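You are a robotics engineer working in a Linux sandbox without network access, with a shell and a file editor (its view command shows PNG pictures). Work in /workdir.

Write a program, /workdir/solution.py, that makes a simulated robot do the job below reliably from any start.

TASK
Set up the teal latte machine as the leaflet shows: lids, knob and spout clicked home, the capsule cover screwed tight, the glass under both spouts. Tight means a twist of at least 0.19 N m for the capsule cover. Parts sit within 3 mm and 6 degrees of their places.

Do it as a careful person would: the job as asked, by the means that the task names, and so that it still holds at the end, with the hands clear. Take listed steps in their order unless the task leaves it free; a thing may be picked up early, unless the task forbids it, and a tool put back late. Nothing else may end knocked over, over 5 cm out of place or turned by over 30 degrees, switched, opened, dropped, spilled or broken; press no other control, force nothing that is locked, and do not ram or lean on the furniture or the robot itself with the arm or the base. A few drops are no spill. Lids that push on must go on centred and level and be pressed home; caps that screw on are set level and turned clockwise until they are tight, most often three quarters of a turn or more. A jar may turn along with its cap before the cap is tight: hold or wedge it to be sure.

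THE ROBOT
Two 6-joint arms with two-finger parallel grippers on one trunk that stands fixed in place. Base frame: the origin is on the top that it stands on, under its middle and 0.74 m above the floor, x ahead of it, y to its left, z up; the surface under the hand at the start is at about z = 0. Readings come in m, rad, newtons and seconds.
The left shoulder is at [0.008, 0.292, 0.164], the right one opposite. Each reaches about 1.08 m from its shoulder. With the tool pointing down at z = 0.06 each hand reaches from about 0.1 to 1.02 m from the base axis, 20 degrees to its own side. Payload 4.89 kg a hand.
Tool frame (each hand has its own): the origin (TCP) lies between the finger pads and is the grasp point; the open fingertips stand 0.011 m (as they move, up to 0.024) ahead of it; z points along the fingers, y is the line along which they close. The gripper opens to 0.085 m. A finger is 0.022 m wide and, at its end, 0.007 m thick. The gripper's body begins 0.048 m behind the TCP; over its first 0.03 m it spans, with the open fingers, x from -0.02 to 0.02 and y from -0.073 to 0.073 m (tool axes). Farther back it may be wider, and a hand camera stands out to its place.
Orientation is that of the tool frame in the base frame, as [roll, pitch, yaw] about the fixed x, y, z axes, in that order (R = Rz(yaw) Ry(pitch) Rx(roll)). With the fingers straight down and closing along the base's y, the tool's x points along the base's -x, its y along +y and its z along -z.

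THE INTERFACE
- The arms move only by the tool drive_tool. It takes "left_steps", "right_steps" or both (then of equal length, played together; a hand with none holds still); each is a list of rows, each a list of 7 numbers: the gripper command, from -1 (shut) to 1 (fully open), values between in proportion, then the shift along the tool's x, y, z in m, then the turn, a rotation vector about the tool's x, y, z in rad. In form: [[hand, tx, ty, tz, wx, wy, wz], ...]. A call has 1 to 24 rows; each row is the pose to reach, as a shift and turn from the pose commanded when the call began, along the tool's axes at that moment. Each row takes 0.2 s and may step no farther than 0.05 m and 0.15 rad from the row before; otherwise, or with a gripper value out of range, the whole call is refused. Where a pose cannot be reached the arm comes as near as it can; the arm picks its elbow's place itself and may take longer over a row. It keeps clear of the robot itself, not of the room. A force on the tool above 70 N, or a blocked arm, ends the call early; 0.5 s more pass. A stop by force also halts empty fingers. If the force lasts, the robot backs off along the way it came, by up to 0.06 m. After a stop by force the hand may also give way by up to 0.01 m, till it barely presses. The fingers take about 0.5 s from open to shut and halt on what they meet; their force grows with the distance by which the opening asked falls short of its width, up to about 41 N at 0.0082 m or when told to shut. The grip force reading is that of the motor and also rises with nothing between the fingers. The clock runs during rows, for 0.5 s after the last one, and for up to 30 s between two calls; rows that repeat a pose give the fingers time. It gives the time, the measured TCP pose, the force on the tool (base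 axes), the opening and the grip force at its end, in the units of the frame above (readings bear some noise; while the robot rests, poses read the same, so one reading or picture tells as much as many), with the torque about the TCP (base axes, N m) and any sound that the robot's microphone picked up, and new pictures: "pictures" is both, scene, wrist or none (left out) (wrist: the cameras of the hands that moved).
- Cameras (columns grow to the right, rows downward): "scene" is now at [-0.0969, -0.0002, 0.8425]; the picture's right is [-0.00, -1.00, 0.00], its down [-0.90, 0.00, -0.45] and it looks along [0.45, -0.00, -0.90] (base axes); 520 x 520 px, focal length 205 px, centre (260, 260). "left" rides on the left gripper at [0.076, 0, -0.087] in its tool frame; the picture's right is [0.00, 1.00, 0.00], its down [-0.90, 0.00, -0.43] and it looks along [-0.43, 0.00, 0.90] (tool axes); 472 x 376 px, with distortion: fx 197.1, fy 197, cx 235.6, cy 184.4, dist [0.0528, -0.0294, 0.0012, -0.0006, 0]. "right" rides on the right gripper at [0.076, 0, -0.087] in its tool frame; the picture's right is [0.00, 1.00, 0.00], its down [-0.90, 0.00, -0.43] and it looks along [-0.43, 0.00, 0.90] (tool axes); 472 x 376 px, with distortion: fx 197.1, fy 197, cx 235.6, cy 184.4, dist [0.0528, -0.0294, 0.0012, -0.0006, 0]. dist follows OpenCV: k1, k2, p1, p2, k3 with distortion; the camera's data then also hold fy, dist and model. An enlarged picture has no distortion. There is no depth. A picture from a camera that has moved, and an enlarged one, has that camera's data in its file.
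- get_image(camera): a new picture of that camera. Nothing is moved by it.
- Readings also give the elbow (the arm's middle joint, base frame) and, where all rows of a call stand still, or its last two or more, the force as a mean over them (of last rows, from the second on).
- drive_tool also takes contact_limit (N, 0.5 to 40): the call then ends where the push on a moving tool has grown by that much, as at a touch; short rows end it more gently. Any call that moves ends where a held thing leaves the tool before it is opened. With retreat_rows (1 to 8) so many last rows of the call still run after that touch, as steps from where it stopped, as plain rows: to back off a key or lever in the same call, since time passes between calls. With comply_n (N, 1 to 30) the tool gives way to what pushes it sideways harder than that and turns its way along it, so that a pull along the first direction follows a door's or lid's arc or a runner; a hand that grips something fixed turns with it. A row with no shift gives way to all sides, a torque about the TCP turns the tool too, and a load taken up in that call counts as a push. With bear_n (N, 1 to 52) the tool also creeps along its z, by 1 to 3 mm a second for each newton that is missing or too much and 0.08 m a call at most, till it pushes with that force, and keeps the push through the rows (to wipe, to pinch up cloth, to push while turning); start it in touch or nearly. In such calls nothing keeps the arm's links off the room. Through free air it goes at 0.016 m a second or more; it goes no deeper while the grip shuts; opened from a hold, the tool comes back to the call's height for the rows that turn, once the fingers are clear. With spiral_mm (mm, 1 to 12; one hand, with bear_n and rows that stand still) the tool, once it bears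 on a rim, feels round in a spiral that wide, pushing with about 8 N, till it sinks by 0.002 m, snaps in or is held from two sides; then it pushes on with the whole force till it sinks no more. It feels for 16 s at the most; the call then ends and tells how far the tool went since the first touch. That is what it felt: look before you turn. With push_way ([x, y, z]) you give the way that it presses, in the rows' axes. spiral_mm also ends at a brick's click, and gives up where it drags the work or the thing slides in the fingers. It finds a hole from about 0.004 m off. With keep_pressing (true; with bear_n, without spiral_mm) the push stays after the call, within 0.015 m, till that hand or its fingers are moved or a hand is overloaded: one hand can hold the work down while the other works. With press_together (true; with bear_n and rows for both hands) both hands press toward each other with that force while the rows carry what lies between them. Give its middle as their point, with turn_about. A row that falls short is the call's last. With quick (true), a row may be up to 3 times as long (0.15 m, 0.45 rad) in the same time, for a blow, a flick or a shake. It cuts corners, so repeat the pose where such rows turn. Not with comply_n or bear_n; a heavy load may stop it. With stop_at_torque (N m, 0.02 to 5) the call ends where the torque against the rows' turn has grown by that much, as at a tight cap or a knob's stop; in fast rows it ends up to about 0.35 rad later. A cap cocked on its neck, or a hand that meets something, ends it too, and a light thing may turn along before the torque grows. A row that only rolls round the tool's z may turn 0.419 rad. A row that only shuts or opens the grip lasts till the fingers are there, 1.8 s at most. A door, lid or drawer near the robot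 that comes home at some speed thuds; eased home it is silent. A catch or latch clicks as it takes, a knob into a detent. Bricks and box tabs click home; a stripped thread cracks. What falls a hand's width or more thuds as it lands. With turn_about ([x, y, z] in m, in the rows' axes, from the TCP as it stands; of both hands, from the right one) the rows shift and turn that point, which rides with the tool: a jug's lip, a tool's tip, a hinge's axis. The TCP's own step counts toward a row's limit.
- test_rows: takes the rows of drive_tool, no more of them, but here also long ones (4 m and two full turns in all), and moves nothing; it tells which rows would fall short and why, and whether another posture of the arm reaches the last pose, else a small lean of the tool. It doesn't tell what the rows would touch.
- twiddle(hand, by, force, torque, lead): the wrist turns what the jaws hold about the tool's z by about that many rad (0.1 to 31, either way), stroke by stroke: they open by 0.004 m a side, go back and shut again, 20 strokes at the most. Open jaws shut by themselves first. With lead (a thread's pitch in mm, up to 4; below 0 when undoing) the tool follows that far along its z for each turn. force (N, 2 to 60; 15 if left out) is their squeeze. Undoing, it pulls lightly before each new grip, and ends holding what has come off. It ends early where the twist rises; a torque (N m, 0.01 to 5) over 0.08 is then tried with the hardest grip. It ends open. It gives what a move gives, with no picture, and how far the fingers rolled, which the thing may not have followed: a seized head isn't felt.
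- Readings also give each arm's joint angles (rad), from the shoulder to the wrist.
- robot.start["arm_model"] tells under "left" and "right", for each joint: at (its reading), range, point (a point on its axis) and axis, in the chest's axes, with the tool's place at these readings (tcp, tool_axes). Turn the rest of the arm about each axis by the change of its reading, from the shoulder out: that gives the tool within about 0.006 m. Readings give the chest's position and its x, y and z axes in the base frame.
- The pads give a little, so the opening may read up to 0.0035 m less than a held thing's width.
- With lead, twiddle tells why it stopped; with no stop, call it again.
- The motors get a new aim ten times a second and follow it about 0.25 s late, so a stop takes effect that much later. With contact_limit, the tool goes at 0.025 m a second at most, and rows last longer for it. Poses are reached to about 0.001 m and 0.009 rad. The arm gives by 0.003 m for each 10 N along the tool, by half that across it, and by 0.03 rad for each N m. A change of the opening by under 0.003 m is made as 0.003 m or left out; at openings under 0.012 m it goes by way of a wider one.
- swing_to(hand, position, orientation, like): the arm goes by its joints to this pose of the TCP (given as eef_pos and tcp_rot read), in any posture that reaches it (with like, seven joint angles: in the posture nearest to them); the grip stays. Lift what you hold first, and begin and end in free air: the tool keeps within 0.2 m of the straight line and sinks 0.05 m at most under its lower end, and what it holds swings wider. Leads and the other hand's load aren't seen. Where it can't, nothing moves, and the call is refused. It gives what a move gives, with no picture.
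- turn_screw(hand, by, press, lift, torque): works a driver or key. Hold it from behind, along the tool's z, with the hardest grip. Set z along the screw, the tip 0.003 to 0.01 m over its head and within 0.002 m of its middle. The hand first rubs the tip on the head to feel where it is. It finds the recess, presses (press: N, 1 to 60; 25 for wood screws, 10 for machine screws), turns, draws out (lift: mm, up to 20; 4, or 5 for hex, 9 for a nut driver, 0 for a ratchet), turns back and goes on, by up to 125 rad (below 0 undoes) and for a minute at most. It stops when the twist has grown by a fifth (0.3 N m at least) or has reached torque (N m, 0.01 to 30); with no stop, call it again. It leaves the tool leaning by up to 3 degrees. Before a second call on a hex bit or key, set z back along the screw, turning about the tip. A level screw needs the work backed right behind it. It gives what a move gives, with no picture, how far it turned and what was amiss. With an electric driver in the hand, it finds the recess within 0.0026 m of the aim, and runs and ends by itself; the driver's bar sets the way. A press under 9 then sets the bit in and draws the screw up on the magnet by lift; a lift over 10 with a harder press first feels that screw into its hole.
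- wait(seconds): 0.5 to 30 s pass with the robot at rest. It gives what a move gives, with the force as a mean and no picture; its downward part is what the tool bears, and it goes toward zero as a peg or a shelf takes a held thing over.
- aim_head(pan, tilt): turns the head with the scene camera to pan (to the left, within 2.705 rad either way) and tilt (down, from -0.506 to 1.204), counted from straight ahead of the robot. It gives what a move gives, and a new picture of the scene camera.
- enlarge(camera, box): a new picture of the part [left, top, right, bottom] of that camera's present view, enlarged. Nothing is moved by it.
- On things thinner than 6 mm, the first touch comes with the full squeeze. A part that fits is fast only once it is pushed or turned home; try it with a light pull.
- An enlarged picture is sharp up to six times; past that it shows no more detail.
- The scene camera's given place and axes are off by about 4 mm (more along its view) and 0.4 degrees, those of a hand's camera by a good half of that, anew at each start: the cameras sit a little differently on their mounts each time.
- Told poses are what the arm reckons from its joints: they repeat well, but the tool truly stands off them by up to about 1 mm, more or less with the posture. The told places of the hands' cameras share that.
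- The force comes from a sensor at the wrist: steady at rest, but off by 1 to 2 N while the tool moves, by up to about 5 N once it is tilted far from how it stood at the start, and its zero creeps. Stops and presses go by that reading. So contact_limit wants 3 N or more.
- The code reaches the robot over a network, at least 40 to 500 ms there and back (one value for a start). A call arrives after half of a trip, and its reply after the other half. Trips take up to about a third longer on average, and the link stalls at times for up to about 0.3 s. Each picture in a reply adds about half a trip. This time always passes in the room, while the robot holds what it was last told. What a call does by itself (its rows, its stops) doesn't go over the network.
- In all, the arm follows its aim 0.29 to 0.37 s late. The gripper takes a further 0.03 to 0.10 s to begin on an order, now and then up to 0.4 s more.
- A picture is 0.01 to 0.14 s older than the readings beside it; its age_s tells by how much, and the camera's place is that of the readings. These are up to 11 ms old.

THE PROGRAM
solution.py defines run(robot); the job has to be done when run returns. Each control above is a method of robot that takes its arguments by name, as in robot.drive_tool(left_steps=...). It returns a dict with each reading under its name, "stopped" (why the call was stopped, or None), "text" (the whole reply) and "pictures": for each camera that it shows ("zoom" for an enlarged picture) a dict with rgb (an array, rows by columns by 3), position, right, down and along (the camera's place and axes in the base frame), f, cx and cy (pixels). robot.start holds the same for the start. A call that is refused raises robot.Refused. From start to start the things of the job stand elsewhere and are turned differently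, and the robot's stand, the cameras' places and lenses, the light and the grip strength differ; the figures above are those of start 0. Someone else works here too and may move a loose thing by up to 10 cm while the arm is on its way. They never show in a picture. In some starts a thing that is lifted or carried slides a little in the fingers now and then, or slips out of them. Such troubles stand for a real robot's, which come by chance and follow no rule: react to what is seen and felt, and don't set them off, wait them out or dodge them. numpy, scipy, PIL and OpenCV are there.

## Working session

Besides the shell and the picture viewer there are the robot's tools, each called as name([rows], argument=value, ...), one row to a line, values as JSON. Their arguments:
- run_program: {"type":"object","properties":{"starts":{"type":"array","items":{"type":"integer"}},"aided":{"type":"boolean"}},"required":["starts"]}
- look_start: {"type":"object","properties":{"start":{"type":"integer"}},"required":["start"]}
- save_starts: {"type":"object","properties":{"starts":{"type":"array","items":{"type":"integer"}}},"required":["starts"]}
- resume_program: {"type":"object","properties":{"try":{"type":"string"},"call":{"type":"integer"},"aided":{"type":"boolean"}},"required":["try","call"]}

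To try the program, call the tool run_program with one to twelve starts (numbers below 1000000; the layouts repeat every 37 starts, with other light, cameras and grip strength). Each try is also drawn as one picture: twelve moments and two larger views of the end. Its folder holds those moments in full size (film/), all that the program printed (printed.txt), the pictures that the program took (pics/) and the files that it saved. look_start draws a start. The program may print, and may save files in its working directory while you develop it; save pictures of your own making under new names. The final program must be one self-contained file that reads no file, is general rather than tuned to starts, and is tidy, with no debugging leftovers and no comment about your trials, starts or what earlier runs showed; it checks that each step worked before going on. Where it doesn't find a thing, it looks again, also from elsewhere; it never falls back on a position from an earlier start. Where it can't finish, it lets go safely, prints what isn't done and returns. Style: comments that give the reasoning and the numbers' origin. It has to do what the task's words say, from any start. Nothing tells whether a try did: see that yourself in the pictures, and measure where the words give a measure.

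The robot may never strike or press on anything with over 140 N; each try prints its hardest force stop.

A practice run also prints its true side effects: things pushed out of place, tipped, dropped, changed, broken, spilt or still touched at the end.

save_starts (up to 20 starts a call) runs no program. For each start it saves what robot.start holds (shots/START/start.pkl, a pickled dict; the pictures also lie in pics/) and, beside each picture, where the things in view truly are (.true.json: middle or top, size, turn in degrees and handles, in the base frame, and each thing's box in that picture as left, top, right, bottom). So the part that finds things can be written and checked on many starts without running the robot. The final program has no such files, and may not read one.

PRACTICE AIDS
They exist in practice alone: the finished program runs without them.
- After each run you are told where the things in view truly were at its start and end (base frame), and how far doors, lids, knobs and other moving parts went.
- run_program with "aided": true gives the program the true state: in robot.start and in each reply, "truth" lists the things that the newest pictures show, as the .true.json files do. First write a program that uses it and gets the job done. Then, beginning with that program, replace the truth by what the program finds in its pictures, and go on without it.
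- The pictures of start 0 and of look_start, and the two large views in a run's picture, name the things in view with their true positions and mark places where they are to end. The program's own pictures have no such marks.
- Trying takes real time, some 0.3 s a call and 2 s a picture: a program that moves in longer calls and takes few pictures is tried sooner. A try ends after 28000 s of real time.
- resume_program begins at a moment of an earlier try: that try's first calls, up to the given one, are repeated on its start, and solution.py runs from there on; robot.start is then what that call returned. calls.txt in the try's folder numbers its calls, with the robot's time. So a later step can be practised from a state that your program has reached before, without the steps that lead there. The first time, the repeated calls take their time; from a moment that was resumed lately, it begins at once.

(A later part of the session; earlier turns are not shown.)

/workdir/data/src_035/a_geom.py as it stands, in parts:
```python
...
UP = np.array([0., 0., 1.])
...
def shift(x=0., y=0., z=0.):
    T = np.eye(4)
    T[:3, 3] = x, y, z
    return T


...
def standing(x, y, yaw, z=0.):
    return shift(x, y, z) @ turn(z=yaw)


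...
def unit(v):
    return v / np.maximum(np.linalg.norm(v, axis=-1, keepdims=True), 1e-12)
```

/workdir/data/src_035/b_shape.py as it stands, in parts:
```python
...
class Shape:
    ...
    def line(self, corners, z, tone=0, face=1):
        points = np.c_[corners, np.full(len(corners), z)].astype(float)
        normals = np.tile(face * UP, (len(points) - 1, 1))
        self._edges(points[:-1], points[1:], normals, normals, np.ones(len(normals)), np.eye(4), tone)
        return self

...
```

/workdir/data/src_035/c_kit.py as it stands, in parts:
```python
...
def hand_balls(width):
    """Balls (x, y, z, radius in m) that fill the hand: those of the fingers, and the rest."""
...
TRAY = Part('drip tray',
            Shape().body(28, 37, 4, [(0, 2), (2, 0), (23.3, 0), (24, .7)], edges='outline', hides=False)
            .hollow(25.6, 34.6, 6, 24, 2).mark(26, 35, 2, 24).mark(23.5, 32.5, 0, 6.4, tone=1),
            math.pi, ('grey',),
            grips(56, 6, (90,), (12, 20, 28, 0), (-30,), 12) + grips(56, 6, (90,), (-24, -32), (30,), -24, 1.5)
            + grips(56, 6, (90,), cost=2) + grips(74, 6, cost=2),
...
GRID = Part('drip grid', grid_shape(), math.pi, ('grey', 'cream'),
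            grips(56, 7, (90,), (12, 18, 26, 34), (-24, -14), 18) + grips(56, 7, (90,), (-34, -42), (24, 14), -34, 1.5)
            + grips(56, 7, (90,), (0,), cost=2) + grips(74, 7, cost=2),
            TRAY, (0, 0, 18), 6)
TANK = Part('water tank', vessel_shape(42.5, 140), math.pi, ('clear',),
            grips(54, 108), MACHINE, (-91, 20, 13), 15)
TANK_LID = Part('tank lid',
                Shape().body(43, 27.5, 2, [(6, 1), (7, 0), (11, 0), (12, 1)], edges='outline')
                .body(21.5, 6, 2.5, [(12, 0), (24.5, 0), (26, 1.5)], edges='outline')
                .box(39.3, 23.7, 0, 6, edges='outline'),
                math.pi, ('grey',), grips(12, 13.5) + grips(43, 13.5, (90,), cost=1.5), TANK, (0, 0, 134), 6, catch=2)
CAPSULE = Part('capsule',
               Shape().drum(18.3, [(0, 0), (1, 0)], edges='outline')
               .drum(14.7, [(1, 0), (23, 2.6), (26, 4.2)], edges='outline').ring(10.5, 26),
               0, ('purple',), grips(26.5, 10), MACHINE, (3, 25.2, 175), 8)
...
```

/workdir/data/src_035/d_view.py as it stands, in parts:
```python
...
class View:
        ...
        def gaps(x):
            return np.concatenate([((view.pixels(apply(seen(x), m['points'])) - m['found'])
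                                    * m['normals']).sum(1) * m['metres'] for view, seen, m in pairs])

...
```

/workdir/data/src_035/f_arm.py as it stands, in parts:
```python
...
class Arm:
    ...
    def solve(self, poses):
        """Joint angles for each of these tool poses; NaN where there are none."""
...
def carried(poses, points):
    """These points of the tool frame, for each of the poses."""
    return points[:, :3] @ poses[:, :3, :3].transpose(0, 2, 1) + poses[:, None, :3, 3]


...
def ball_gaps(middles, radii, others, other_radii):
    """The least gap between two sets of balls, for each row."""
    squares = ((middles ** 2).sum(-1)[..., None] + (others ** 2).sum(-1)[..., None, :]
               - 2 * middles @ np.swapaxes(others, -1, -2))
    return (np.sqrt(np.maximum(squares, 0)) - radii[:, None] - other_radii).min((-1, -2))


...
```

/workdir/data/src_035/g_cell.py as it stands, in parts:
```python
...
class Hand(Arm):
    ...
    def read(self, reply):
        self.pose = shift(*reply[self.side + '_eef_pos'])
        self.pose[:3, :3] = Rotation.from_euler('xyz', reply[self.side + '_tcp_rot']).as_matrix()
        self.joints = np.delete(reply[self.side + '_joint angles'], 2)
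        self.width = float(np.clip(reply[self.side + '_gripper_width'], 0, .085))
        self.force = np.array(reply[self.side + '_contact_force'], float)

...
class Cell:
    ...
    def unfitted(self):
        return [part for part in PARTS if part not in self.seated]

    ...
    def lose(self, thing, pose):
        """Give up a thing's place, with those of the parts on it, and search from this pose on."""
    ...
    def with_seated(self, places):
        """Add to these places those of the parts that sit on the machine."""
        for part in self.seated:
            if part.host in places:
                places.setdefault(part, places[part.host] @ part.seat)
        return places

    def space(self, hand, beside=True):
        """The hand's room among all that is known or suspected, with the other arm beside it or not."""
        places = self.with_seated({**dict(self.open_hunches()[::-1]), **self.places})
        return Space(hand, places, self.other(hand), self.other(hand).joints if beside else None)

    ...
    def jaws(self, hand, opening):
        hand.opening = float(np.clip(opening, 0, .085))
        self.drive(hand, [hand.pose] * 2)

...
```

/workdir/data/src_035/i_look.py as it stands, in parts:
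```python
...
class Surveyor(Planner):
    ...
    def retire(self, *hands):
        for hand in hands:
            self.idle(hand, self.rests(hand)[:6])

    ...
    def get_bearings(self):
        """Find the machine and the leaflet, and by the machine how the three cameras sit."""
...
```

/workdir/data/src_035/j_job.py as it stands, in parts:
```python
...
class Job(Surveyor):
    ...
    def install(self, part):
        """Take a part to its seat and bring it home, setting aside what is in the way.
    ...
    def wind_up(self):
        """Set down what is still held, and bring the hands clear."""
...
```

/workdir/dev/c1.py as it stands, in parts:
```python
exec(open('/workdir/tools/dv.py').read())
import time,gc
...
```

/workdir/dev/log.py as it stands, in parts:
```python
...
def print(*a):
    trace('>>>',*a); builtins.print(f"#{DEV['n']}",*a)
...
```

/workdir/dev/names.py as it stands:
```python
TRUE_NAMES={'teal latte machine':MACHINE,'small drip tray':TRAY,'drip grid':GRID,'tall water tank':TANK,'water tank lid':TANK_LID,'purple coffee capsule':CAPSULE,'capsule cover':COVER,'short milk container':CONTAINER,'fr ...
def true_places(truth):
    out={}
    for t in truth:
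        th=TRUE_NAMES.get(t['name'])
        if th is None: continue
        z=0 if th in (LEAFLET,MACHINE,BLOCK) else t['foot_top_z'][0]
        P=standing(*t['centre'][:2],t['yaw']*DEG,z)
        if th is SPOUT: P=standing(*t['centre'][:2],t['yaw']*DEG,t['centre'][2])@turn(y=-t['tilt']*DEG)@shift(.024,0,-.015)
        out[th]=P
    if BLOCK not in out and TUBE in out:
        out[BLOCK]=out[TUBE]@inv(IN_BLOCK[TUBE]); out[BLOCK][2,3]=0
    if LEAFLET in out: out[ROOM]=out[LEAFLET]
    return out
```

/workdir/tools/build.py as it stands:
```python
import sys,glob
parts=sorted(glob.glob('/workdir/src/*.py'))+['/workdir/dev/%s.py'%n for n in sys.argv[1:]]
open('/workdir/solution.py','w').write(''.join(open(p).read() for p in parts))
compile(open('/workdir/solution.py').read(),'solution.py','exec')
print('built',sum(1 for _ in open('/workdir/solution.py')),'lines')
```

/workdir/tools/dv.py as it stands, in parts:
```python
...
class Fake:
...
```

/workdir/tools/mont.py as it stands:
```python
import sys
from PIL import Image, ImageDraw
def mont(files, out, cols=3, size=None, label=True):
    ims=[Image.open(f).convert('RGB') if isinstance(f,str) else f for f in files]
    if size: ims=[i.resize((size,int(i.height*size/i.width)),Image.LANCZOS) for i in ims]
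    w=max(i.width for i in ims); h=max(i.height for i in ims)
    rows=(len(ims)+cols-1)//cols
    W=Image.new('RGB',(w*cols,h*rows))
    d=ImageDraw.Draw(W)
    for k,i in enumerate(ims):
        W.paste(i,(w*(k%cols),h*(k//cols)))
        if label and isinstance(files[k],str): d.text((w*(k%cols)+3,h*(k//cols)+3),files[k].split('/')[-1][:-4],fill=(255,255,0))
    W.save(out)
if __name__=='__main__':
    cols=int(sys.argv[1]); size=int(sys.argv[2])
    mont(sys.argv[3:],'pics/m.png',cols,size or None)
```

```bash
cd /workdir && cat > /tmp/b.py <<'EOF'
exec(open('/workdir/tools/dv.py').read())
out=pickle.load(open('/workdir/runs/038_start24/probe.pkl','rb'))
j=Job(Fake(0)); h=j.hands[1]
f,b=hand_balls(.04)
for side,xy,yaw,tilt,q,gap,text in sorted(out,key=lambda o:o[5]):
    poses,links=h.links(q)
    def g(bl,sl): return ball_gaps(carried(poses,bl),bl[:,3],links[:,sl],h.RADII[sl])[0]*1e3
    fold=ball_gaps(links[:,22:],h.RADII[22:],links[:,:12],h.RADII[:12])[0]*1e3
    print(f"d={np.hypot(xy[0]-.06,xy[1]+.42)*1e3:.0f} yaw {yaw:.0f} tilt {tilt} gap {gap*1e3:.0f} | fing-col {g(f,slice(0,3)):.0f} knuck-col {g(b[:36],slice(0,3)):.0f} body-col {g(b[36:],slice(0,3)):.0f} | knuck-sh {g(b[:36],slice(3,12)):.0f} body-sh {g(b[36:],slice(3,12)):.0f} fold {fold:.0f} el {q[2]:.2f}", re.sub(r'right hand would fall short: ','',text)[:90])
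EOF
python3 /tmp/b.py
```

```text
d=101 yaw 120 tilt -60 gap -14 | fing-col -4 knuck-col 3 body-col 39 | knuck-sh 62 body-sh 62 fold 52 el 2.69 row 8 (row 8: the arm would meet the robot's body; short by 0.029 m and 0.0 rad; no clear 
d=101 yaw 300 tilt 60 gap -14 | fing-col -4 knuck-col 3 body-col 52 | knuck-sh 62 body-sh 78 fold 52 el 2.69 row 8 (row 8: the arm would meet the robot's body; short by 0.029 m and 0.0 rad; no clear 
d=101 yaw 270 tilt 60 gap -13 | fing-col 6 knuck-col 29 body-col 75 | knuck-sh 81 body-sh 91 fold 91 el 2.57 row 8 (row 8: the arm would meet the robot's body; short by 0.016 m and 0.0 rad; no clear 
d=101 yaw 240 tilt 60 gap -13 | fing-col 18 knuck-col 46 body-col 86 | knuck-sh 87 body-sh 94 fold 110 el 2.51 every row is in reach
d=208 yaw 326 tilt -30 gap -13 | fing-col 97 knuck-col 67 body-col 102 | knuck-sh 44 body-sh -3 fold 37 el 2.73 row 8 (row 8: the arm would meet the robot's body; short by 0.006 m and 0.0 rad; no clear 
d=167 yaw 25 tilt -30 gap -12 | fing-col 63 knuck-col 62 body-col 63 | knuck-sh 72 body-sh -2 fold 57 el 2.68 row 8 (row 8: the arm would meet the robot's body; short by 0.014 m and 0.0 rad; no clear 
d=117 yaw 23 tilt -30 gap -11 | fing-col 31 knuck-col 45 body-col 9 | knuck-sh 46 body-sh -1 fold 39 el 2.72 every row is in reach
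d=106 yaw 64 tilt -45 gap -6 | fing-col 9 knuck-col 26 body-col 30 | knuck-sh 55 body-sh 4 fold 67 el 2.65 row 8 (row 8: the arm would meet the robot's body; short by 0.012 m and 0.0 rad; no clear 
d=101 yaw 90 tilt -45 gap -6 | fing-col 4 knuck-col 21 body-col 26 | knuck-sh 56 body-sh 44 fold 48 el 2.70 row 8 (row 8: the arm would meet the robot's body; short by 0.017 m and 0.0 rad; no clear 
d=101 yaw 270 tilt 45 gap -6 | fing-col 4 knuck-col 21 body-col 52 | knuck-sh 56 body-sh 63 fold 48 el 2.70 row 8 (row 8: the arm would meet the robot's body; short by 0.017 m and 0.0 rad; no clear 
d=101 yaw 0 tilt -60 gap -5 | fing-col 5 knuck-col 26 body-col 56 | knuck-sh 65 body-sh 34 fold 97 el 2.56 row 8 (row 8: the arm would meet the robot's body; short by 0.009 m and 0.0 rad; no clear 
d=101 yaw 90 tilt -60 gap -4 | fing-col 6 knuck-col 29 body-col 58 | knuck-sh 81 body-sh 70 fold 91 el 2.57 row 8 (row 8: the arm would meet the robot's body; short by 0.016 m and 0.0 rad; no clear 
d=97 yaw 66 tilt -45 gap -3 | fing-col 7 knuck-col 28 body-col 25 | knuck-sh 62 body-sh 34 fold 62 el 2.66 row 8 (row 8: the arm would meet the robot's body; short by 0.013 m and 0.0 rad; no clear 
d=216 yaw 327 tilt -45 gap -2 | fing-col 104 knuck-col 74 body-col 109 | knuck-sh 48 body-sh 8 fold 60 el 2.67 every row is in reach
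d=102 yaw 54 tilt -45 gap -0 | fing-col 10 knuck-col 30 body-col 30 | knuck-sh 65 body-sh 42 fold 61 el 2.66 row 8 (row 8: the arm would meet the robot's body; short by 0.006 m and 0.0 rad; no clear 
d=121 yaw 123 tilt -30 gap 3 | fing-col 31 knuck-col 43 body-col 13 | knuck-sh 48 body-sh 21 fold 35 el 2.73 row 6, 7, 8 (row 6: the arm would meet the robot's body; short by 0.06 m and 0.262 rad; an
d=101 yaw 30 tilt -45 gap 4 | fing-col 14 knuck-col 36 body-col 31 | knuck-sh 63 body-sh 19 fold 73 el 2.63 every row is in reach
d=101 yaw 60 tilt -45 gap 6 | fing-col 16 knuck-col 37 body-col 31 | knuck-sh 66 body-sh 35 fold 70 el 2.64 row 8 (row 8: the arm would meet the robot's body; short by 0.004 m and 0.0 rad; no clear 
d=101 yaw 240 tilt 45 gap 6 | fing-col 16 knuck-col 37 body-col 61 | knuck-sh 66 body-sh 62 fold 70 el 2.64 row 8 (row 8: the arm would meet the robot's body; short by 0.004 m and 0.0 rad; no clear 
d=101 yaw 30 tilt -60 gap 6 | fing-col 16 knuck-col 44 body-col 68 | knuck-sh 82 body-sh 58 fold 112 el 2.50 every row is in reach
d=111 yaw 25 tilt -45 gap 6 | fing-col 16 knuck-col 35 body-col 37 | knuck-sh 69 body-sh 51 fold 63 el 2.66 every row is in reach
d=101 yaw 60 tilt -60 gap 8 | fing-col 18 knuck-col 46 body-col 68 | knuck-sh 87 body-sh 70 fold 110 el 2.51 every row is in reach
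d=200 yaw 259 tilt -45 gap 8 | fing-col 90 knuck-col 78 body-col 106 | knuck-sh 67 body-sh 18 fold 77 el 2.62 every row is in reach
d=210 yaw 120 tilt -15 gap 9 | fing-col 108 knuck-col 100 body-col 84 | knuck-sh 88 body-sh 98 fold 31 el 2.73 every row is in reach
d=118 yaw 323 tilt 45 gap 9 | fing-col 19 knuck-col 34 body-col 66 | knuck-sh 67 body-sh 79 fold 55 el 2.68 row 6, 7, 8 (row 6: the arm would meet the robot's body; short by 0.074 m and 0.279 rad; n
d=123 yaw 334 tilt -45 gap 10 | fing-col 26 knuck-col 42 body-col 47 | knuck-sh 67 body-sh 20 fold 79 el 2.61 every row is in reach
d=111 yaw 101 tilt -45 gap 10 | fing-col 20 knuck-col 40 body-col 39 | knuck-sh 74 body-sh 49 fold 70 el 2.63 every row is in reach
d=212 yaw 140 tilt -15 gap 10 | fing-col 109 knuck-col 101 body-col 86 | knuck-sh 89 body-sh 100 fold 32 el 2.73 row 6, 7 (row 6: the arm would meet the robot's body; short by 0.007 m and 0.035 rad; anot
d=215 yaw 353 tilt -30 gap 10 | fing-col 105 knuck-col 85 body-col 115 | knuck-sh 73 body-sh 20 fold 60 el 2.67 every row is in reach
d=120 yaw 88 tilt -45 gap 11 | fing-col 21 knuck-col 36 body-col 43 | knuck-sh 68 body-sh 63 fold 56 el 2.67 every row is in reach
d=203 yaw 174 tilt 15 gap 12 | fing-col 97 knuck-col 82 body-col 105 | knuck-sh 81 body-sh 48 fold 34 el 2.73 every row is in reach
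d=134 yaw 317 tilt -45 gap 13 | fing-col 36 knuck-col 50 body-col 57 | knuck-sh 72 body-sh 23 fold 84 el 2.60 every row is in reach
d=192 yaw 114 tilt -15 gap 13 | fing-col 99 knuck-col 100 body-col 52 | knuck-sh 79 body-sh 56 fold 35 el 2.72 row 7 (row 7: the arm would meet the robot's body; short by 0.079 m and 0.0 rad; another p
d=197 yaw 310 tilt -30 gap 13 | fing-col 92 knuck-col 87 body-col 94 | knuck-sh 90 body-sh 23 fold 71 el 2.63 every row is in reach
d=116 yaw 221 tilt 45 gap 14 | fing-col 24 knuck-col 43 body-col 71 | knuck-sh 77 body-sh 78 fold 72 el 2.63 every row is in reach
d=189 yaw 89 tilt -45 gap 15 | fing-col 106 knuck-col 127 body-col 119 | knuck-sh 144 body-sh 115 fold 144 el 2.40 row 6, 7, 8 (row 6: the arm would meet the robot's body; short by 0.012 m and 0.035 rad; a
d=191 yaw 109 tilt -15 gap 15 | fing-col 100 knuck-col 102 body-col 48 | knuck-sh 80 body-sh 48 fold 37 el 2.72 row 7 (row 7: the arm would meet the robot's body; short by 0.114 m and 0.0 rad; another p
d=180 yaw 273 tilt 45 gap 15 | fing-col 97 knuck-col 118 body-col 140 | knuck-sh 137 body-sh 139 fold 136 el 2.42 row 7, 8 (row 7: the arm would meet the robot's body; short by 0.088 m and 0.0 rad; anothe
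d=209 yaw 322 tilt -15 gap 15 | fing-col 109 knuck-col 104 body-col 80 | knuck-sh 109 body-sh 25 fold 48 el 2.69 every row is in reach
d=132 yaw 349 tilt -45 gap 16 | fing-col 34 knuck-col 50 body-col 56 | knuck-sh 73 body-sh 26 fold 85 el 2.59 every row is in reach
d=113 yaw 257 tilt 45 gap 18 | fing-col 28 knuck-col 50 body-col 72 | knuck-sh 77 body-sh 72 fold 80 el 2.60 every row is in reach
d=214 yaw 272 tilt 30 gap 18 | fing-col 106 knuck-col 94 body-col 128 | knuck-sh 105 body-sh 129 fold 40 el 2.70 every row is in reach
d=214 yaw 24 tilt -15 gap 18 | fing-col 114 knuck-col 110 body-col 82 | knuck-sh 94 body-sh 94 fold 40 el 2.71 every row is in reach
d=198 yaw 284 tilt 30 gap 18 | fing-col 92 knuck-col 85 body-col 115 | knuck-sh 95 body-sh 119 fold 40 el 2.71 every row is in reach
d=193 yaw 204 tilt 15 gap 18 | fing-col 104 knuck-col 106 body-col 90 | knuck-sh 84 body-sh 80 fold 40 el 2.71 every row is in reach
d=141 yaw 347 tilt -30 gap 19 | fing-col 58 knuck-col 71 body-col 33 | knuck-sh 71 body-sh 29 fold 59 el 2.67 every row is in reach
d=165 yaw 87 tilt -45 gap 19 | fing-col 58 knuck-col 54 body-col 77 | knuck-sh 84 body-sh 105 fold 41 el 2.71 every row is in reach
d=123 yaw 30 tilt -45 gap 20 | fing-col 30 knuck-col 49 body-col 51 | knuck-sh 76 body-sh 31 fold 86 el 2.59 every row is in reach
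d=123 yaw 281 tilt 30 gap 21 | fing-col 39 knuck-col 52 body-col 54 | knuck-sh 52 body-sh 45 fold 43 el 2.71 row 6, 7, 8 (row 6: the arm would meet the robot's body; short by 0.018 m and 0.07 rad; an
d=198 yaw 293 tilt 30 gap 22 | fing-col 93 knuck-col 87 body-col 116 | knuck-sh 97 body-sh 121 fold 44 el 2.70 every row is in reach
d=159 yaw 88 tilt -30 gap 22 | fing-col 60 knuck-col 66 body-col 54 | knuck-sh 76 body-sh 72 fold 44 el 2.70 every row is in reach
d=124 yaw 275 tilt 30 gap 22 | fing-col 40 knuck-col 54 body-col 55 | knuck-sh 53 body-sh 46 fold 44 el 2.71 row 7 (row 7: the arm would meet the robot's body; short by 0.029 m and 0.0 rad; another p
d=217 yaw 146 tilt 45 gap 24 | fing-col 106 knuck-col 87 body-col 123 | knuck-sh 68 body-sh 56 fold 77 el 2.62 every row is in reach
d=148 yaw 351 tilt 45 gap 24 | fing-col 45 knuck-col 47 body-col 85 | knuck-sh 79 body-sh 103 fold 52 el 2.68 row 5, 6, 7, 8 (row 5: the arm would meet the robot's body; short by 0.064 m and 0.157 rad
d=169 yaw 220 tilt 45 gap 24 | fing-col 75 knuck-col 92 body-col 122 | knuck-sh 122 body-sh 130 fold 109 el 2.51 every row is in reach
d=166 yaw 231 tilt 45 gap 24 | fing-col 64 knuck-col 71 body-col 107 | knuck-sh 102 body-sh 122 fold 78 el 2.60 every row is in reach
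d=211 yaw 115 tilt 45 gap 24 | fing-col 101 knuck-col 83 body-col 120 | knuck-sh 67 body-sh 53 fold 77 el 2.62 every row is in reach
d=150 yaw 212 tilt 45 gap 24 | fing-col 69 knuck-col 90 body-col 110 | knuck-sh 110 body-sh 107 fold 112 el 2.50 every row is in reach
d=181 yaw 278 tilt 45 gap 24 | fing-col 88 knuck-col 106 body-col 136 | knuck-sh 134 body-sh 143 fold 122 el 2.46 every row is in reach
d=211 yaw 349 tilt 45 gap 24 | fing-col 102 knuck-col 92 body-col 131 | knuck-sh 118 body-sh 143 fold 57 el 2.66 row 5, 6, 7, 8 (row 5: the arm would meet the robot's body; short by 0.004 m and 0.017 rad
d=167 yaw 189 tilt 45 gap 24 | fing-col 84 knuck-col 106 body-col 127 | knuck-sh 126 body-sh 126 fold 125 el 2.46 every row is in reach
d=157 yaw 283 tilt 45 gap 24 | fing-col 56 knuck-col 64 body-col 100 | knuck-sh 95 body-sh 114 fold 74 el 2.62 every row is in reach
d=180 yaw 207 tilt 45 gap 24 | fing-col 98 knuck-col 119 body-col 139 | knuck-sh 136 body-sh 137 fold 136 el 2.42 every row is in reach
d=198 yaw 81 tilt -15 gap 24 | fing-col 106 knuck-col 107 body-col 55 | knuck-sh 97 body-sh 35 fold 46 el 2.70 row 7 (row 7: the arm would meet the robot's body; short by 0.016 m and 0.0 rad; another p
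d=137 yaw 45 tilt -45 gap 25 | fing-col 40 knuck-col 57 body-col 62 | knuck-sh 79 body-sh 35 fold 91 el 2.57 every row is in reach
d=220 yaw 62 tilt -15 gap 26 | fing-col 121 knuck-col 118 body-col 86 | knuck-sh 101 body-sh 96 fold 48 el 2.69 every row is in reach
d=202 yaw 45 tilt -15 gap 26 | fing-col 114 knuck-col 116 body-col 58 | knuck-sh 96 body-sh 53 fold 48 el 2.69 every row is in reach
d=128 yaw 62 tilt -45 gap 27 | fing-col 37 knuck-col 57 body-col 56 | knuck-sh 83 body-sh 39 fold 91 el 2.57 every row is in reach
d=140 yaw 116 tilt -45 gap 27 | fing-col 37 knuck-col 41 body-col 57 | knuck-sh 73 body-sh 81 fold 49 el 2.69 every row is in reach
d=190 yaw 117 tilt -30 gap 27 | fing-col 87 knuck-col 84 body-col 87 | knuck-sh 95 body-sh 108 fold 49 el 2.68 every row is in reach
d=176 yaw 27 tilt -30 gap 28 | fing-col 79 knuck-col 89 body-col 69 | knuck-sh 102 body-sh 38 fold 79 el 2.60 every row is in reach
d=215 yaw 350 tilt -45 gap 31 | fing-col 129 knuck-col 150 body-col 145 | knuck-sh 164 body-sh 139 fold 161 el 2.33 every row is in reach
d=197 yaw 305 tilt -45 gap 31 | fing-col 97 knuck-col 105 body-col 118 | knuck-sh 116 body-sh 75 fold 124 el 2.46 every row is in reach
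d=208 yaw 353 tilt -45 gap 31 | fing-col 122 knuck-col 142 body-col 138 | knuck-sh 163 body-sh 141 fold 154 el 2.35 every row is in reach
d=158 yaw 92 tilt -45 gap 31 | fing-col 54 knuck-col 56 body-col 75 | knuck-sh 87 body-sh 99 fold 59 el 2.66 every row is in reach
d=172 yaw 38 tilt -45 gap 31 | fing-col 83 knuck-col 103 body-col 101 | knuck-sh 121 body-sh 89 fold 128 el 2.45 every row is in reach
d=192 yaw 343 tilt -45 gap 31 | fing-col 95 knuck-col 111 body-col 117 | knuck-sh 124 body-sh 86 fold 132 el 2.44 every row is in reach
d=177 yaw 69 tilt -45 gap 31 | fing-col 80 knuck-col 95 body-col 101 | knuck-sh 124 body-sh 116 fold 105 el 2.52 every row is in reach
d=145 yaw 338 tilt -45 gap 31 | fing-col 52 knuck-col 71 body-col 72 | knuck-sh 93 body-sh 54 fold 103 el 2.53 every row is in reach
d=170 yaw 129 tilt -45 gap 31 | fing-col 77 knuck-col 95 body-col 97 | knuck-sh 124 body-sh 108 fold 112 el 2.50 row 6, 7, 8 (row 6: the arm would meet the robot's body; short by 0.065 m and 0.297 rad; a
d=195 yaw 45 tilt -45 gap 31 | fing-col 96 knuck-col 105 body-col 117 | knuck-sh 135 body-sh 134 fold 108 el 2.50 every row is in reach
d=160 yaw 97 tilt -45 gap 31 | fing-col 70 knuck-col 90 body-col 89 | knuck-sh 118 body-sh 95 fold 112 el 2.50 every row is in reach
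d=174 yaw 61 tilt -45 gap 31 | fing-col 78 knuck-col 95 body-col 99 | knuck-sh 111 body-sh 74 fold 121 el 2.47 row 7, 8 (row 7: the arm would meet the robot's body; short by 0.1 m and 0.0 rad; another 
d=208 yaw 333 tilt -45 gap 31 | fing-col 106 knuck-col 108 body-col 126 | knuck-sh 112 body-sh 74 fold 122 el 2.47 every row is in reach
d=168 yaw 50 tilt -45 gap 31 | fing-col 72 knuck-col 89 body-col 93 | knuck-sh 106 body-sh 67 fold 116 el 2.49 every row is in reach
d=215 yaw 341 tilt 30 gap 31 | fing-col 108 knuck-col 101 body-col 132 | knuck-sh 111 body-sh 136 fold 53 el 2.67 row 5, 6, 7, 8 (row 5: the arm would meet the robot's body; short by 0.011 m and 0.017 rad
d=212 yaw 288 tilt 15 gap 33 | fing-col 123 knuck-col 125 body-col 108 | knuck-sh 105 body-sh 100 fold 55 el 2.67 row 6, 7, 8 (row 6: the arm would meet the robot's body; short by 0.029 m and 0.07 rad; an
d=165 yaw 140 tilt -30 gap 33 | fing-col 68 knuck-col 76 body-col 59 | knuck-sh 86 body-sh 75 fold 55 el 2.67 row 6, 7, 8 (row 6: the arm would meet the robot's body; short by 0.075 m and 0.349 rad; a
d=212 yaw 132 tilt -30 gap 33 | fing-col 106 knuck-col 100 body-col 109 | knuck-sh 110 body-sh 131 fold 55 el 2.66 every row is in reach
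d=150 yaw 309 tilt 30 gap 36 | fing-col 59 knuck-col 70 body-col 79 | knuck-sh 77 body-sh 77 fold 58 el 2.67 row 5, 6, 7, 8 (row 5: the arm would meet the robot's body; short by 0.043 m and 0.087 rad
d=142 yaw 255 tilt 30 gap 38 | fing-col 58 knuck-col 71 body-col 73 | knuck-sh 72 body-sh 64 fold 60 el 2.67 every row is in reach
d=166 yaw 221 tilt 30 gap 38 | fing-col 80 knuck-col 93 body-col 96 | knuck-sh 98 body-sh 85 fold 78 el 2.61 every row is in reach
d=207 yaw 272 tilt 30 gap 38 | fing-col 105 knuck-col 104 body-col 128 | knuck-sh 115 body-sh 138 fold 70 el 2.63 every row is in reach
d=216 yaw 238 tilt 30 gap 38 | fing-col 117 knuck-col 121 body-col 140 | knuck-sh 132 body-sh 147 fold 87 el 2.57 every row is in reach
d=194 yaw 116 tilt -30 gap 38 | fing-col 97 knuck-col 107 body-col 87 | knuck-sh 116 body-sh 99 fold 82 el 2.59 every row is in reach
d=199 yaw 55 tilt -30 gap 38 | fing-col 100 knuck-col 106 body-col 93 | knuck-sh 117 body-sh 109 fold 77 el 2.60 every row is in reach
d=198 yaw 157 tilt 30 gap 38 | fing-col 92 knuck-col 84 body-col 115 | knuck-sh 83 body-sh 55 fold 66 el 2.65 every row is in reach
d=216 yaw 214 tilt 30 gap 38 | fing-col 128 knuck-col 140 body-col 145 | knuck-sh 148 body-sh 143 fold 112 el 2.49 every row is in reach
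d=208 yaw 358 tilt -30 gap 38 | fing-col 118 knuck-col 129 body-col 100 | knuck-sh 140 body-sh 87 fold 108 el 2.51 every row is in reach
d=176 yaw 12 tilt -30 gap 38 | fing-col 90 knuck-col 102 body-col 68 | knuck-sh 107 body-sh 67 fold 83 el 2.59 every row is in reach
d=180 yaw 245 tilt 30 gap 38 | fing-col 94 knuck-col 106 body-col 110 | knuck-sh 113 body-sh 100 fold 88 el 2.57 every row is in reach
d=214 yaw 51 tilt -30 gap 38 | fing-col 129 knuck-col 142 body-col 106 | knuck-sh 147 body-sh 102 fold 113 el 2.49 every row is in reach
```

```bash
cd /workdir && cat > /tmp/b.py <<'EOF'
exec(open('/workdir/tools/dv.py').read())
out=pickle.load(open('/workdir/runs/038_start24/probe.pkl','rb'))
st=pickle.load(open('/workdir/runs/037_start24/state.pkl','rb'))
j=Job(Fake(0))
for h in j.hands: h.read(st)
h=j.hands[1]; h.joints=np.array([0.003,-0.25,1.7,1.45,1.573,0.])
f,b=hand_balls(.04)
sp=j.space(h)
for side,xy,yaw,tilt,q,gap,text in sorted(out,key=lambda o:o[5]):
    if 'every row' in text or 'short: row 8 (' in text: continue
    tool=h.links(q)[0][0]
    away = unit(np.r_[np.subtract(xy, (.06, -.42)), 0])
    q1 = h.solve(shift(*away * .15 + .12 * UP) @ tool)[0]
    qs=np.vstack([np.linspace(h.joints,q1,7)[1:],h.solve([shift(*away*.15)@tool,tool])])
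    print(f"d={np.hypot(xy[0]-.06,xy[1]+.42)*1e3:.0f} yaw {yaw:.0f} tilt {tilt}", np.round(sp.gaps(qs,.04,landing=True)*1e3), qs[5], qs[6], re.sub(r'right hand would fall short: ','',text)[:230].replace("the arm would meet the robot's body","BODY"))
EOF
python3 /tmp/b.py
```

```text
d=121 yaw 123 tilt -30 [ 50.  50.  50.  50.  18. -28. -10.   3.] [ 1.6  -0.15  2.19  1.58  1.83 -0.49] [ 1.6   0.08  2.36  1.98  1.83 -0.49] row 6, 7, 8 (row 6: BODY; short by 0.06 m and 0.262 rad; another posture of the arm reaches the last pose)
d=118 yaw 323 tilt 45 [ 50.  50.  50.  50. -12.  -4.   9.   9.] [ 1.67 -0.04  2.17  1.53  2.11  2.49] [1.67 0.21 2.32 1.93 2.11 2.49] row 6, 7, 8 (row 6: BODY; short by 0.074 m and 0.279 rad; no clear posture reaches the last pose from here)
d=212 yaw 140 tilt -15 [ 50.  50.  50.  50.  50. -11. -36.  10.] [ 1.4  -0.13  2.19  1.93  1.8  -1.03] [ 1.4   0.1   2.36  2.33  1.8  -1.03] row 6, 7 (row 6: BODY; short by 0.007 m and 0.035 rad; another posture of the arm reaches the last pose)
d=192 yaw 114 tilt -15 [ 50.  50.  50.  50.  50.   7. -19.  13.] [ 1.35 -0.15  2.18  1.82  1.73 -0.62] [ 1.35  0.08  2.36  2.23  1.73 -0.62] row 7 (row 7: BODY; short by 0.079 m and 0.0 rad; another posture of the arm reaches the last pose)
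d=189 yaw 89 tilt -45 [ 50.  50.  50.  50.  50. -14. -34.  15.] [ 1.33  0.22  1.84  1.29  1.73 -0.16] [ 1.33  0.4   1.97  1.6   1.73 -0.16] row 6, 7, 8 (row 6: BODY; short by 0.012 m and 0.035 rad; another posture of the arm reaches the last pose)
d=191 yaw 109 tilt -15 [ 50.  50.  50.  50.  50.  -1. -26.  15.] [ 1.37 -0.15  2.18  1.8   1.7  -0.52] [ 1.37  0.08  2.35  2.21  1.7  -0.52] row 7 (row 7: BODY; short by 0.114 m and 0.0 rad; another posture of the arm reaches the last pose)
d=180 yaw 273 tilt 45 [ 50.  50.  50.  50.  50.   3. -34.  15.] [1.31 0.2  1.87 1.31 1.79 2.92] [1.31 0.38 2.   1.62 1.79 2.92] row 7, 8 (row 7: BODY; short by 0.088 m and 0.0 rad; another posture of the arm reaches the last pose)
d=123 yaw 281 tilt 30 [ 50.  50.  50.  50.  48. -14. -40.  21.] [ 1.39 -0.13  2.16  1.54  1.75  2.82] [1.39 0.09 2.34 1.93 1.75 2.82] row 6, 7, 8 (row 6: BODY; short by 0.018 m and 0.07 rad; another posture of the arm reaches the last pose)
d=124 yaw 275 tilt 30 [ 50.  50.  50.  50.  50.  21. -24.  22.] [ 1.29 -0.13  2.16  1.54  1.76  2.81] [1.29 0.09 2.33 1.93 1.76 2.81] row 7 (row 7: BODY; short by 0.029 m and 0.0 rad; another posture of the arm reaches the last pose)
d=148 yaw 351 tilt 45 [ 50.  50.  50.  17. -36.  39.  24.  24.] [ 1.96 -0.04  2.2   1.68  2.22  2.29] [1.96 0.22 2.34 2.08 2.22 2.29] row 5, 6, 7, 8 (row 5: BODY; short by 0.064 m and 0.157 rad; another posture of the arm reaches the last pose)
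d=211 yaw 349 tilt 45 [ 50.  50.  50.  50. -17. -20. -28.  24.] [1.7  0.02 2.2  1.92 2.31 2.  ] [1.7  0.29 2.32 2.31 2.31 2.  ] row 5, 6, 7, 8 (row 5: BODY; short by 0.004 m and 0.017 rad; another posture of the arm reaches the last pose)
d=198 yaw 81 tilt -15 [ 50.  50.  50.  50.  50.   5. -14.  24.] [ 1.31 -0.13  2.16  1.76  1.6  -0.11] [ 1.31  0.09  2.33  2.16  1.6  -0.11] row 7 (row 7: BODY; short by 0.016 m and 0.0 rad; another posture of the arm reaches the last pose)
d=170 yaw 129 tilt -45 [ 50.  50.  50.  50.  17. -39. -43.  31.] [ 1.63  0.14  1.97  1.41  1.99 -0.46] [ 1.63  0.34  2.1   1.75  1.99 -0.46] row 6, 7, 8 (row 6: BODY; short by 0.065 m and 0.297 rad; another posture of the arm reaches the last pose)
d=174 yaw 61 tilt -45 [ 50.  50.  50.  50.  50.   3. -34.  31.] [1.18 0.14 1.94 1.3  1.49 0.08] [1.18 0.33 2.08 1.63 1.49 0.08] row 7, 8 (row 7: BODY; short by 0.1 m and 0.0 rad; another posture of the arm reaches the last pose)
d=215 yaw 341 tilt 30 [ 50.  50.  50.  50. -16. -41. -25.  31.] [ 1.64 -0.04  2.16  1.9   2.05  2.02] [1.64 0.2  2.3  2.28 2.05 2.02] row 5, 6, 7, 8 (row 5: BODY; short by 0.011 m and 0.017 rad; another posture of the arm reaches the last pose)
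d=212 yaw 288 tilt 15 [ 50.  50.  50.  50.  48. -40. -65.  33.] [ 1.46 -0.09  2.13  1.8   1.68  2.73] [1.46 0.12 2.3  2.18 1.68 2.73] row 6, 7, 8 (row 6: BODY; short by 0.029 m and 0.07 rad; another posture of the arm reaches the last pose)
d=165 yaw 140 tilt -30 [ 50.  50.  50.  50.   7. -26. -10.  33.] [ 1.65 -0.07  2.14  1.68  1.93 -0.71] [ 1.65  0.15  2.3   2.07  1.93 -0.71] row 6, 7, 8 (row 6: BODY; short by 0.075 m and 0.349 rad; another posture of the arm reaches the last pose)
d=150 yaw 309 tilt 30 [ 50.  50.  50.  50. -35.  -9.  -3.  36.] [ 1.7  -0.08  2.12  1.59  1.84  2.65] [1.7  0.14 2.29 1.97 1.84 2.65] row 5, 6, 7, 8 (row 5: BODY; short by 0.043 m and 0.087 rad; another posture of the arm reaches the last pose)
```

```bash
cd /workdir && cat dev/names.py; sed -n 80,200p dev/log.py; sed -n 205,262p src/c_kit.py
```

```text
TRUE_NAMES={'teal latte machine':MACHINE,'small drip tray':TRAY,'drip grid':GRID,'tall water tank':TANK,'water tank lid':TANK_LID,'purple coffee capsule':CAPSULE,'capsule cover':COVER,'short milk container':CONTAINER,'frothing lid':FROTHING_LID,'suction tube':TUBE,'froth knob':KNOB,'milk spout':SPOUT,'latte glass':GLASS,'drying block':BLOCK,'leaflet':LEAFLET}
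def true_places(truth):
    out={}
    for t in truth:
        th=TRUE_NAMES.get(t['name'])
        if th is None: continue
        z=0 if th in (LEAFLET,MACHINE,BLOCK) else t['foot_top_z'][0]
        P=standing(*t['centre'][:2],t['yaw']*DEG,z)
        if th is SPOUT: P=standing(*t['centre'][:2],t['yaw']*DEG,t['centre'][2])@turn(y=-t['tilt']*DEG)@shift(.024,0,-.015)
        out[th]=P
    if BLOCK not in out and TUBE in out:
        out[BLOCK]=out[TUBE]@inv(IN_BLOCK[TUBE]); out[BLOCK][2,3]=0
    if LEAFLET in out: out[ROOM]=out[LEAFLET]
    return out
    trace(f"    #{DEV['n']} identify {hunch[0].name} -> {m:.2f} {t.name} {T[:3,3]*1e3} lean {lean_of(T)/DEG:.0f} {_vs(t,T)}")
    _save(view,t.shape,T,f"{t.name} {m:.2f}")
    return out
_rum=rummage
def rummage(views,part,hunch):
    t0=_time.process_time(); m,T=out=_rum(views,part,hunch)
    tr=[t for t in DEV['truth'].values() if TRUE_NAMES.get(t['name']) is part]
    off=f"off {(apply(T,(0,0,part.height/2))-tr[0]['centre'])*1e3} true tilt {tr[0]['tilt']}" if tr else ''
    trace(f"    #{DEV['n']} rummage {part.name} {len(views)} views at {hunch[:3,3]*1e3} -> {m:.2f} lean {lean_of(T)/DEG:.0f} {off} {_time.process_time()-t0:.0f} s")
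    DEV['log'][-1]['rummage']=(len(views),part.name,hunch)
    _save(views[0],part.shape,T,f"rum {part.name} {m:.2f}")
    return out
_judge=judge
def judge(views,thing,pose):
    r=_judge(views,thing,pose)
    if DEV.get('stage')=='review': trace(f"    #{DEV['n']} review {DEV['log'][-1]['cam']} {thing.name} met {r[1]:.2f} moved {norm(r[0][:3,3]-pose[:3,3])*1e3:.1f}", 'DOUBT' if r[1]<.4 or norm(r[0][:3,3]-pose[:3,3])>.005 else '')
    return r
def _flush():
    F=DEV['fits']; DEV['fits']=[]
    for v,shape,pose,new,met in F:
        key=id(shape)
        thing=SHAPES[key]; name=thing.name
        trace(f"    #{DEV['n']} {DEV.get('was')} {name} met {met:.2f} moved {(new[:3,3]-pose[:3,3])*1e3} {rotvec(inv(pose)@new)/DEG}",_vs(thing,new))
        _save(v,shape,new,f"{name} {met:.2f}")
def _wrap(name,announce,flush=False,after=None):
    f=getattr(Job,name,None)
    if f is None: return
    def g(self,*a,**k):
        d=[x.name if isinstance(x,Thing) else x.side if isinstance(x,Hand) else f"{x.part.name} [{x.hand.side} cost {x.cost:.1f} tilt {math.asin(np.clip(x.tool[2,0],-1,1))/-DEG:.0f} w {x.grip.width*1e3:.0f}{' BENCH' if x.spot is not None else ''}]" if isinstance(x,Plan) else '' for x in a]
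        if announce: trace(f"#{DEV['n']} t={DEV['t']:.0f} == {name}",*d)
        old=DEV.get('stage'); DEV['stage']=name; was=DEV.get('all')
        if name in ('press',): DEV['all']=True
        if flush: DEV['fits']=[]
        try: return f(self,*a,**k)
        finally:
            DEV['stage']=old; DEV['all']=was; DEV['was']=name
            if flush: _flush()
            if after: after(self,*a)
    setattr(Job,name,g)
def _short(self,hand,part,goal=None):
    if hand.load and goal is not None: trace(f"    {part.name}: load - goal {(hand.load_pose[:3,3]-goal[:3,3])*1e3} F={hand.force}")
def _cal(self,hand=None):
    c=hand.camera if hand else self.scene
    if MACHINE in self.places: trace('    mount',c.mount[:3]*1e3,c.mount[3:]/DEG,'machine',_vs(MACHINE,self.places[MACHINE]),'leaflet',_vs(LEAFLET,self.places.get(LEAFLET,np.eye(4))))
for _n in ('take','put','finish','set_down','slide_tray','press_with_fingertips','screw','back_off','detour','go_and_see','lose','wind_up','tiles','hand_on','righting','parking'): _wrap(_n,True)
_wrap('calibrate',True,True,after=_cal); _wrap('get_bearings',True,after=_cal)
for _n in ('review','follow_hunches','let_go'): _wrap(_n,False)
for _n in ('measure','measure_load','measure_seat','check'): _wrap(_n,False,True)
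for _n in ('insert','press'): _wrap(_n,False,after=_short)
_run=run
def run(robot):
    for t in robot.start.get('truth') or []: DEV['truth'][t['name']]=t
    try: _run(_Robot(robot))
    except Exception:
        trace(traceback.format_exc()); builtins.print(traceback.format_exc()[-600:])
    pickle.dump(DEV['log'],open('log.pkl','wb'))
    job=DEV['job']
    if DEV['truth']:
        job.call('get_image',camera='scene')
        TP=true_places(DEV['truth'].values()); W={MACHINE:TP[MACHINE]}; bad=[]
        for p in PARTS:
            W[p]=W[p.host]@p.seat; d=inv(W[p])@TP[p]; yaw=wrap(yaw_of(d),p.period if len(p.turns)<3 else 1e-9)/DEG
            trace('final',p.name,d[:3,3]*1e3,round(yaw,1))
            if norm(d[:3,3])>.0025 or abs(yaw)>4: bad.append(f"{p.name} {norm(d[:3,3])*1e3:.1f} mm {yaw:.0f} deg")
        builtins.print('off:',bad if len(bad)<4 else len(bad))
    builtins.print(f"calls {DEV['n']} time {DEV['t']:.0f} cpu {_time.process_time():.0f}")
            + grips(56, 7, (90,), (0,), cost=2) + grips(74, 7, cost=2),
            TRAY, (0, 0, 18), 6)
TANK = Part('water tank', vessel_shape(42.5, 140), math.pi, ('clear',),
            grips(54, 108), MACHINE, (-91, 20, 13), 15)
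TANK_LID = Part('tank lid',
                Shape().body(43, 27.5, 2, [(6, 1), (7, 0), (11, 0), (12, 1)], edges='outline')
                .body(21.5, 6, 2.5, [(12, 0), (24.5, 0), (26, 1.5)], edges='outline')
                .box(39.3, 23.7, 0, 6, edges='outline'),
                math.pi, ('grey',), grips(12, 13.5) + grips(43, 13.5, (90,), cost=1.5), TANK, (0, 0, 134), 6, catch=2)
CAPSULE = Part('capsule',
               Shape().drum(18.3, [(0, 0), (1, 0)], edges='outline')
               .drum(14.7, [(1, 0), (23, 2.6), (26, 4.2)], edges='outline').ring(10.5, 26),
               0, ('purple',), grips(26.5, 10), MACHINE, (3, 25.2, 175), 8)
COVER = Part('capsule cover',
             Shape().drum(27.5, [(0, 0), (32, 0), (34, 2.1)], edges='outline').ring(25.4, 34)
             .body(21.2, 5, 2, [(34, 0), (45, 0), (46, 1)], edges='outline'),
             math.pi, ('grey',), grips(55, 12, tilts=(0, 20, -20)), MACHINE, (3, 25.2, 175), 8, catch=3.3,
             round_=True)
CONTAINER = Part('milk container', vessel_shape(37.5, 95), math.pi, ('clear',),
                 grips(54, 63) + grips(75, 63, (90,), cost=2), MACHINE, (95, -45, 13), 15)
FROTHING_LID = Part('frothing lid', frothing_lid_shape(), 2 * math.pi, ('cream',),
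                    grips(55, 9, (0, 180)) + grips(76, 9, (90, 270), cost=2), CONTAINER, (0, 0, 89), 6, catch=2)
TUBE = Part('suction tube',
            Shape().drum(4.3, [(0, 0), (111, 0)], edges='outline')
            .drum(8.05, [(111, 0), (125, 0)]).ring(2, 125, tone=-1),
            0, ('grey', 'cream'), grips(16, 112.5), FROTHING_LID, (14, 4, -81), 111)
KNOB = Part('froth knob',
            Shape().drum(14, [(0, 0), (20, 0), (22, 2)], edges='outline').ring(12, 22).ring(9, 0, face=-1),
            0, ('brown',), grips(28, 4), TUBE, (0, 0, 111), 14, catch=2)
SPOUT = Part('milk spout',
             Shape().drum(4.3, [(0, 0), (12, 0)], edges='outline')
             .drum(7.9, [(12, 0), (28.2, 0), (30, 1.8)], edges='outline').ring(6.1, 30)
             .rod(4, (0, 0, 20.5), (-46, 0, 17), edges='outline').rod(4, (-46, 0, 17), (-53, 0, 4), edges='outline'),
             2 * math.pi, ('grey',), grips(16, 14.5, (0, 180)), FROTHING_LID, (-26, -13, 18), 12, catch=2)
GLASS = Part('glass',
             Shape(clear=True).drum(27.75, [(0, 5.4), (76.3, 0)], edges='outline')
             .ring(27.75, 76.3, tone=1).ring(24.7, 76.3, tone=-1).ring(19.8, 6.5, tone=1),
             0, ('clear',), grips(52.5, 42, (0,), (-70, -60, -52, -45, -38, 45, 55, 0), best_tilt=-60),
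             GRID, (0, -1, 14), 0)
# The leaflet's order.
PARTS = [TRAY, GRID, TANK, TANK_LID, CAPSULE, COVER, CONTAINER, FROTHING_LID, TUBE, KNOB, SPOUT, GLASS]

# The attitudes follow from the shapes. The grid and the tank lid don't stay on their edges: let go
# at 75 degrees, they tip over onto their feet.
FLAT_SIDES = [(90, 0, 0), (0, 90, 0), (180, 0, 0)]
TRAY.may_fall(FLAT_SIDES, slanted(56, 12, (90,)) + slanted(74, 12))
GRID.may_fall([(75, 0, 0), (180, 0, 0)], slanted(56, 4.5, (90,), (135,)) + slanted(56, 3, (90,), (120,))
              + slanted(56, 9, (90,), (180,)) + slanted(74, 9, tilts=(180,)))
TANK.may_fall(FLAT_SIDES, slanted(54, 115, tilts=(45, 90)) + slanted(54, 25, tilts=(135, 180)))
TANK_LID.may_fall([(75, 0, 0), (0, 75, 0), (147, 0, 0)], slanted(55, 9, tilts=(120, 135, 180))
                  + slanted(78.6, -3, (90,), (130,)) + slanted(78.6, 1, (90,), (180,)))
CAPSULE.may_fall([(0, 105.7, 0), (0, 180, 0)],
                 slanted(26.5, 15, tilts=(45, 60, 75)) + slanted(36.6, 9, tilts=(135, 150, 180)))
COVER.may_fall([(0, 90, spin) for spin in (0, 45, 90, 135)] + [(0, 150, 90), (0, 180, 0)],
               slanted(55, 18) + endwise(46, (0, 23), 3))
CONTAINER.may_fall(FLAT_SIDES, slanted(54, 70, tilts=(45, 90)) + slanted(75, 70, (90,), (45, 90))
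                   + slanted(54, 25, tilts=(135, 180)))
FROTHING_LID.may_fall(FLAT_SIDES + [(-90, 0, 0), (0, -90, 0)], slanted(55, 18, (0, 180)) + slanted(76, 18, (90, 270)))
```

```bash
cd /workdir && cat > dev/res24.py <<'EOF'


_inner = _run
def _run(robot):
    start = robot.start
    start.setdefault('pictures', {})
    for cam in ('scene', 'left', 'right'):
        start['pictures'][cam] = robot.robot.get_image(camera=cam)['pictures'][cam]
    start.setdefault('arm_model', {'left': {'point': [[.06, .42, 0]]}, 'right': {'point': [[.06, -.42, 0]]}})
    job = Job(robot)
    left, right = job.hands
    job.line(right, shift(.08, .05, .12) @ right.pose)
    job.retire(right)
    job.jaws(right, .085); job.jaws(left, .085)
    job.seated = [TRAY, GRID, TANK, TANK_LID]
    job.get_bearings()
    job.with_seated(job.places)
    job.dropped.add(CAPSULE)
    job.lose(CAPSULE, standing(.129, -.346, 0))
    try:
        for _ in range(1):
            job.install(job.unfitted()[0])
    except Trouble as trouble:
        print(f'Giving up: {trouble}.')
    job.wind_up()
    DEV['truth'] = {}
EOF
python3 tools/build.py names log res24
```

```text
built 2796 lines
```

resume_program(try="036_start24", call=401, aided=true)

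```text
start 24: the program ran to its end; ended at 920 s after 178 calls; force stops 0; side effects: none; picture: runs/039_start24/film.png
truly, at the start (base frame, m): teal latte machine middle [0.408, -0.068, 0.092], turned -88.0 degrees; small drip tray middle [0.515, 0.286, 0.012], turned -86.0 degrees; drip grid middle [0.204, -0.214, 0.007], turned -7.0 degrees; tall water tank middle [0.19, -0.088, 0.07], turned 153.0 degrees; purple coffee capsule middle [0.116, -0.257, 0.013], turned 165.0 degrees; short milk container middle [0.51, -0.464, 0.048], turned 26.0 degrees; suction tube middle [0.335, -0.371, 0.069], turned -112.0 degrees; latte glass middle [0.171, 0.197, 0.038], turned 149.0 degrees; water tank lid middle [0.402, 0.164, 0.013], turned -180.0 degrees; capsule cover middle [0.209, 0.101, 0.023], turned 90.0 degrees; frothing lid middle [0.278, -0.487, 0.015], turned -38.0 degrees; froth knob middle [0.213, -0.009, 0.011], turned -172.0 degrees; milk spout middle [0.361, -0.304, 0.038], turned -112.0 degrees; leaflet middle [0.622, -0.07, 0.233], turned -91.0 degrees; letter d middle [0.443, -0.546, 0.038], turned -90.0 degrees; letter e middle [0.443, -0.592, 0.038], turned -90.0 degrees
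truly, at the end (base frame, m): teal latte machine middle [0.408, -0.068, 0.092], turned -88.0 degrees; small drip tray middle [0.362, -0.073, 0.02], turned 92.0 degrees; drip grid middle [0.362, -0.073, 0.033], turned 92.0 degrees; tall water tank middle [0.425, 0.023, 0.082], turned 92.0 degrees; short milk container middle [0.51, -0.464, 0.048], turned 26.0 degrees; suction tube middle [0.335, -0.371, 0.069], turned -112.0 degrees; latte glass middle [0.171, 0.197, 0.038], turned 149.0 degrees; water tank lid middle [0.425, 0.023, 0.159], turned 92.0 degrees; capsule cover middle [0.209, 0.101, 0.023], turned 90.0 degrees; frothing lid middle [0.278, -0.487, 0.015], turned -38.0 degrees; froth knob middle [0.213, -0.009, 0.011], turned -172.0 degrees; milk spout middle [0.361, -0.304, 0.038], turned -112.0 degrees; leaflet middle [0.622, -0.07, 0.233], turned -91.0 degrees; drying block middle [0.352, -0.328, 0.018], turned -112.0 degrees; letter d middle [0.443, -0.546, 0.038], turned -90.0 degrees; letter h middle [0.387, -0.546, 0.038], turned -90.0 degrees
#47 Trouble: the fingers did not get down to the capsule.
#57 Trouble: the right hand fell short of its goal.
#70 Trouble: the fingers did not get down to the capsule.
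#80 Trouble: the right hand fell short of its goal.
#89 Trouble: the right hand fell short of its goal.
#102 Trouble: the fingers did not get down to the capsule.
#113 Trouble: the right hand fell short of its goal.
#122 Trouble: the right hand fell short of its goal.
#131 Trouble: the right hand fell short of its goal.
#141 Trouble: the right hand fell short of its goal.
#154 Trouble: the fingers did not get down to the capsule.
#164 Trouble: the right hand fell short of its goal.
#173 Trouble: the right hand fell short of its goal.
#173 Giving up: the capsule could not be fitted.
calls 175 time 920 cpu 76
```

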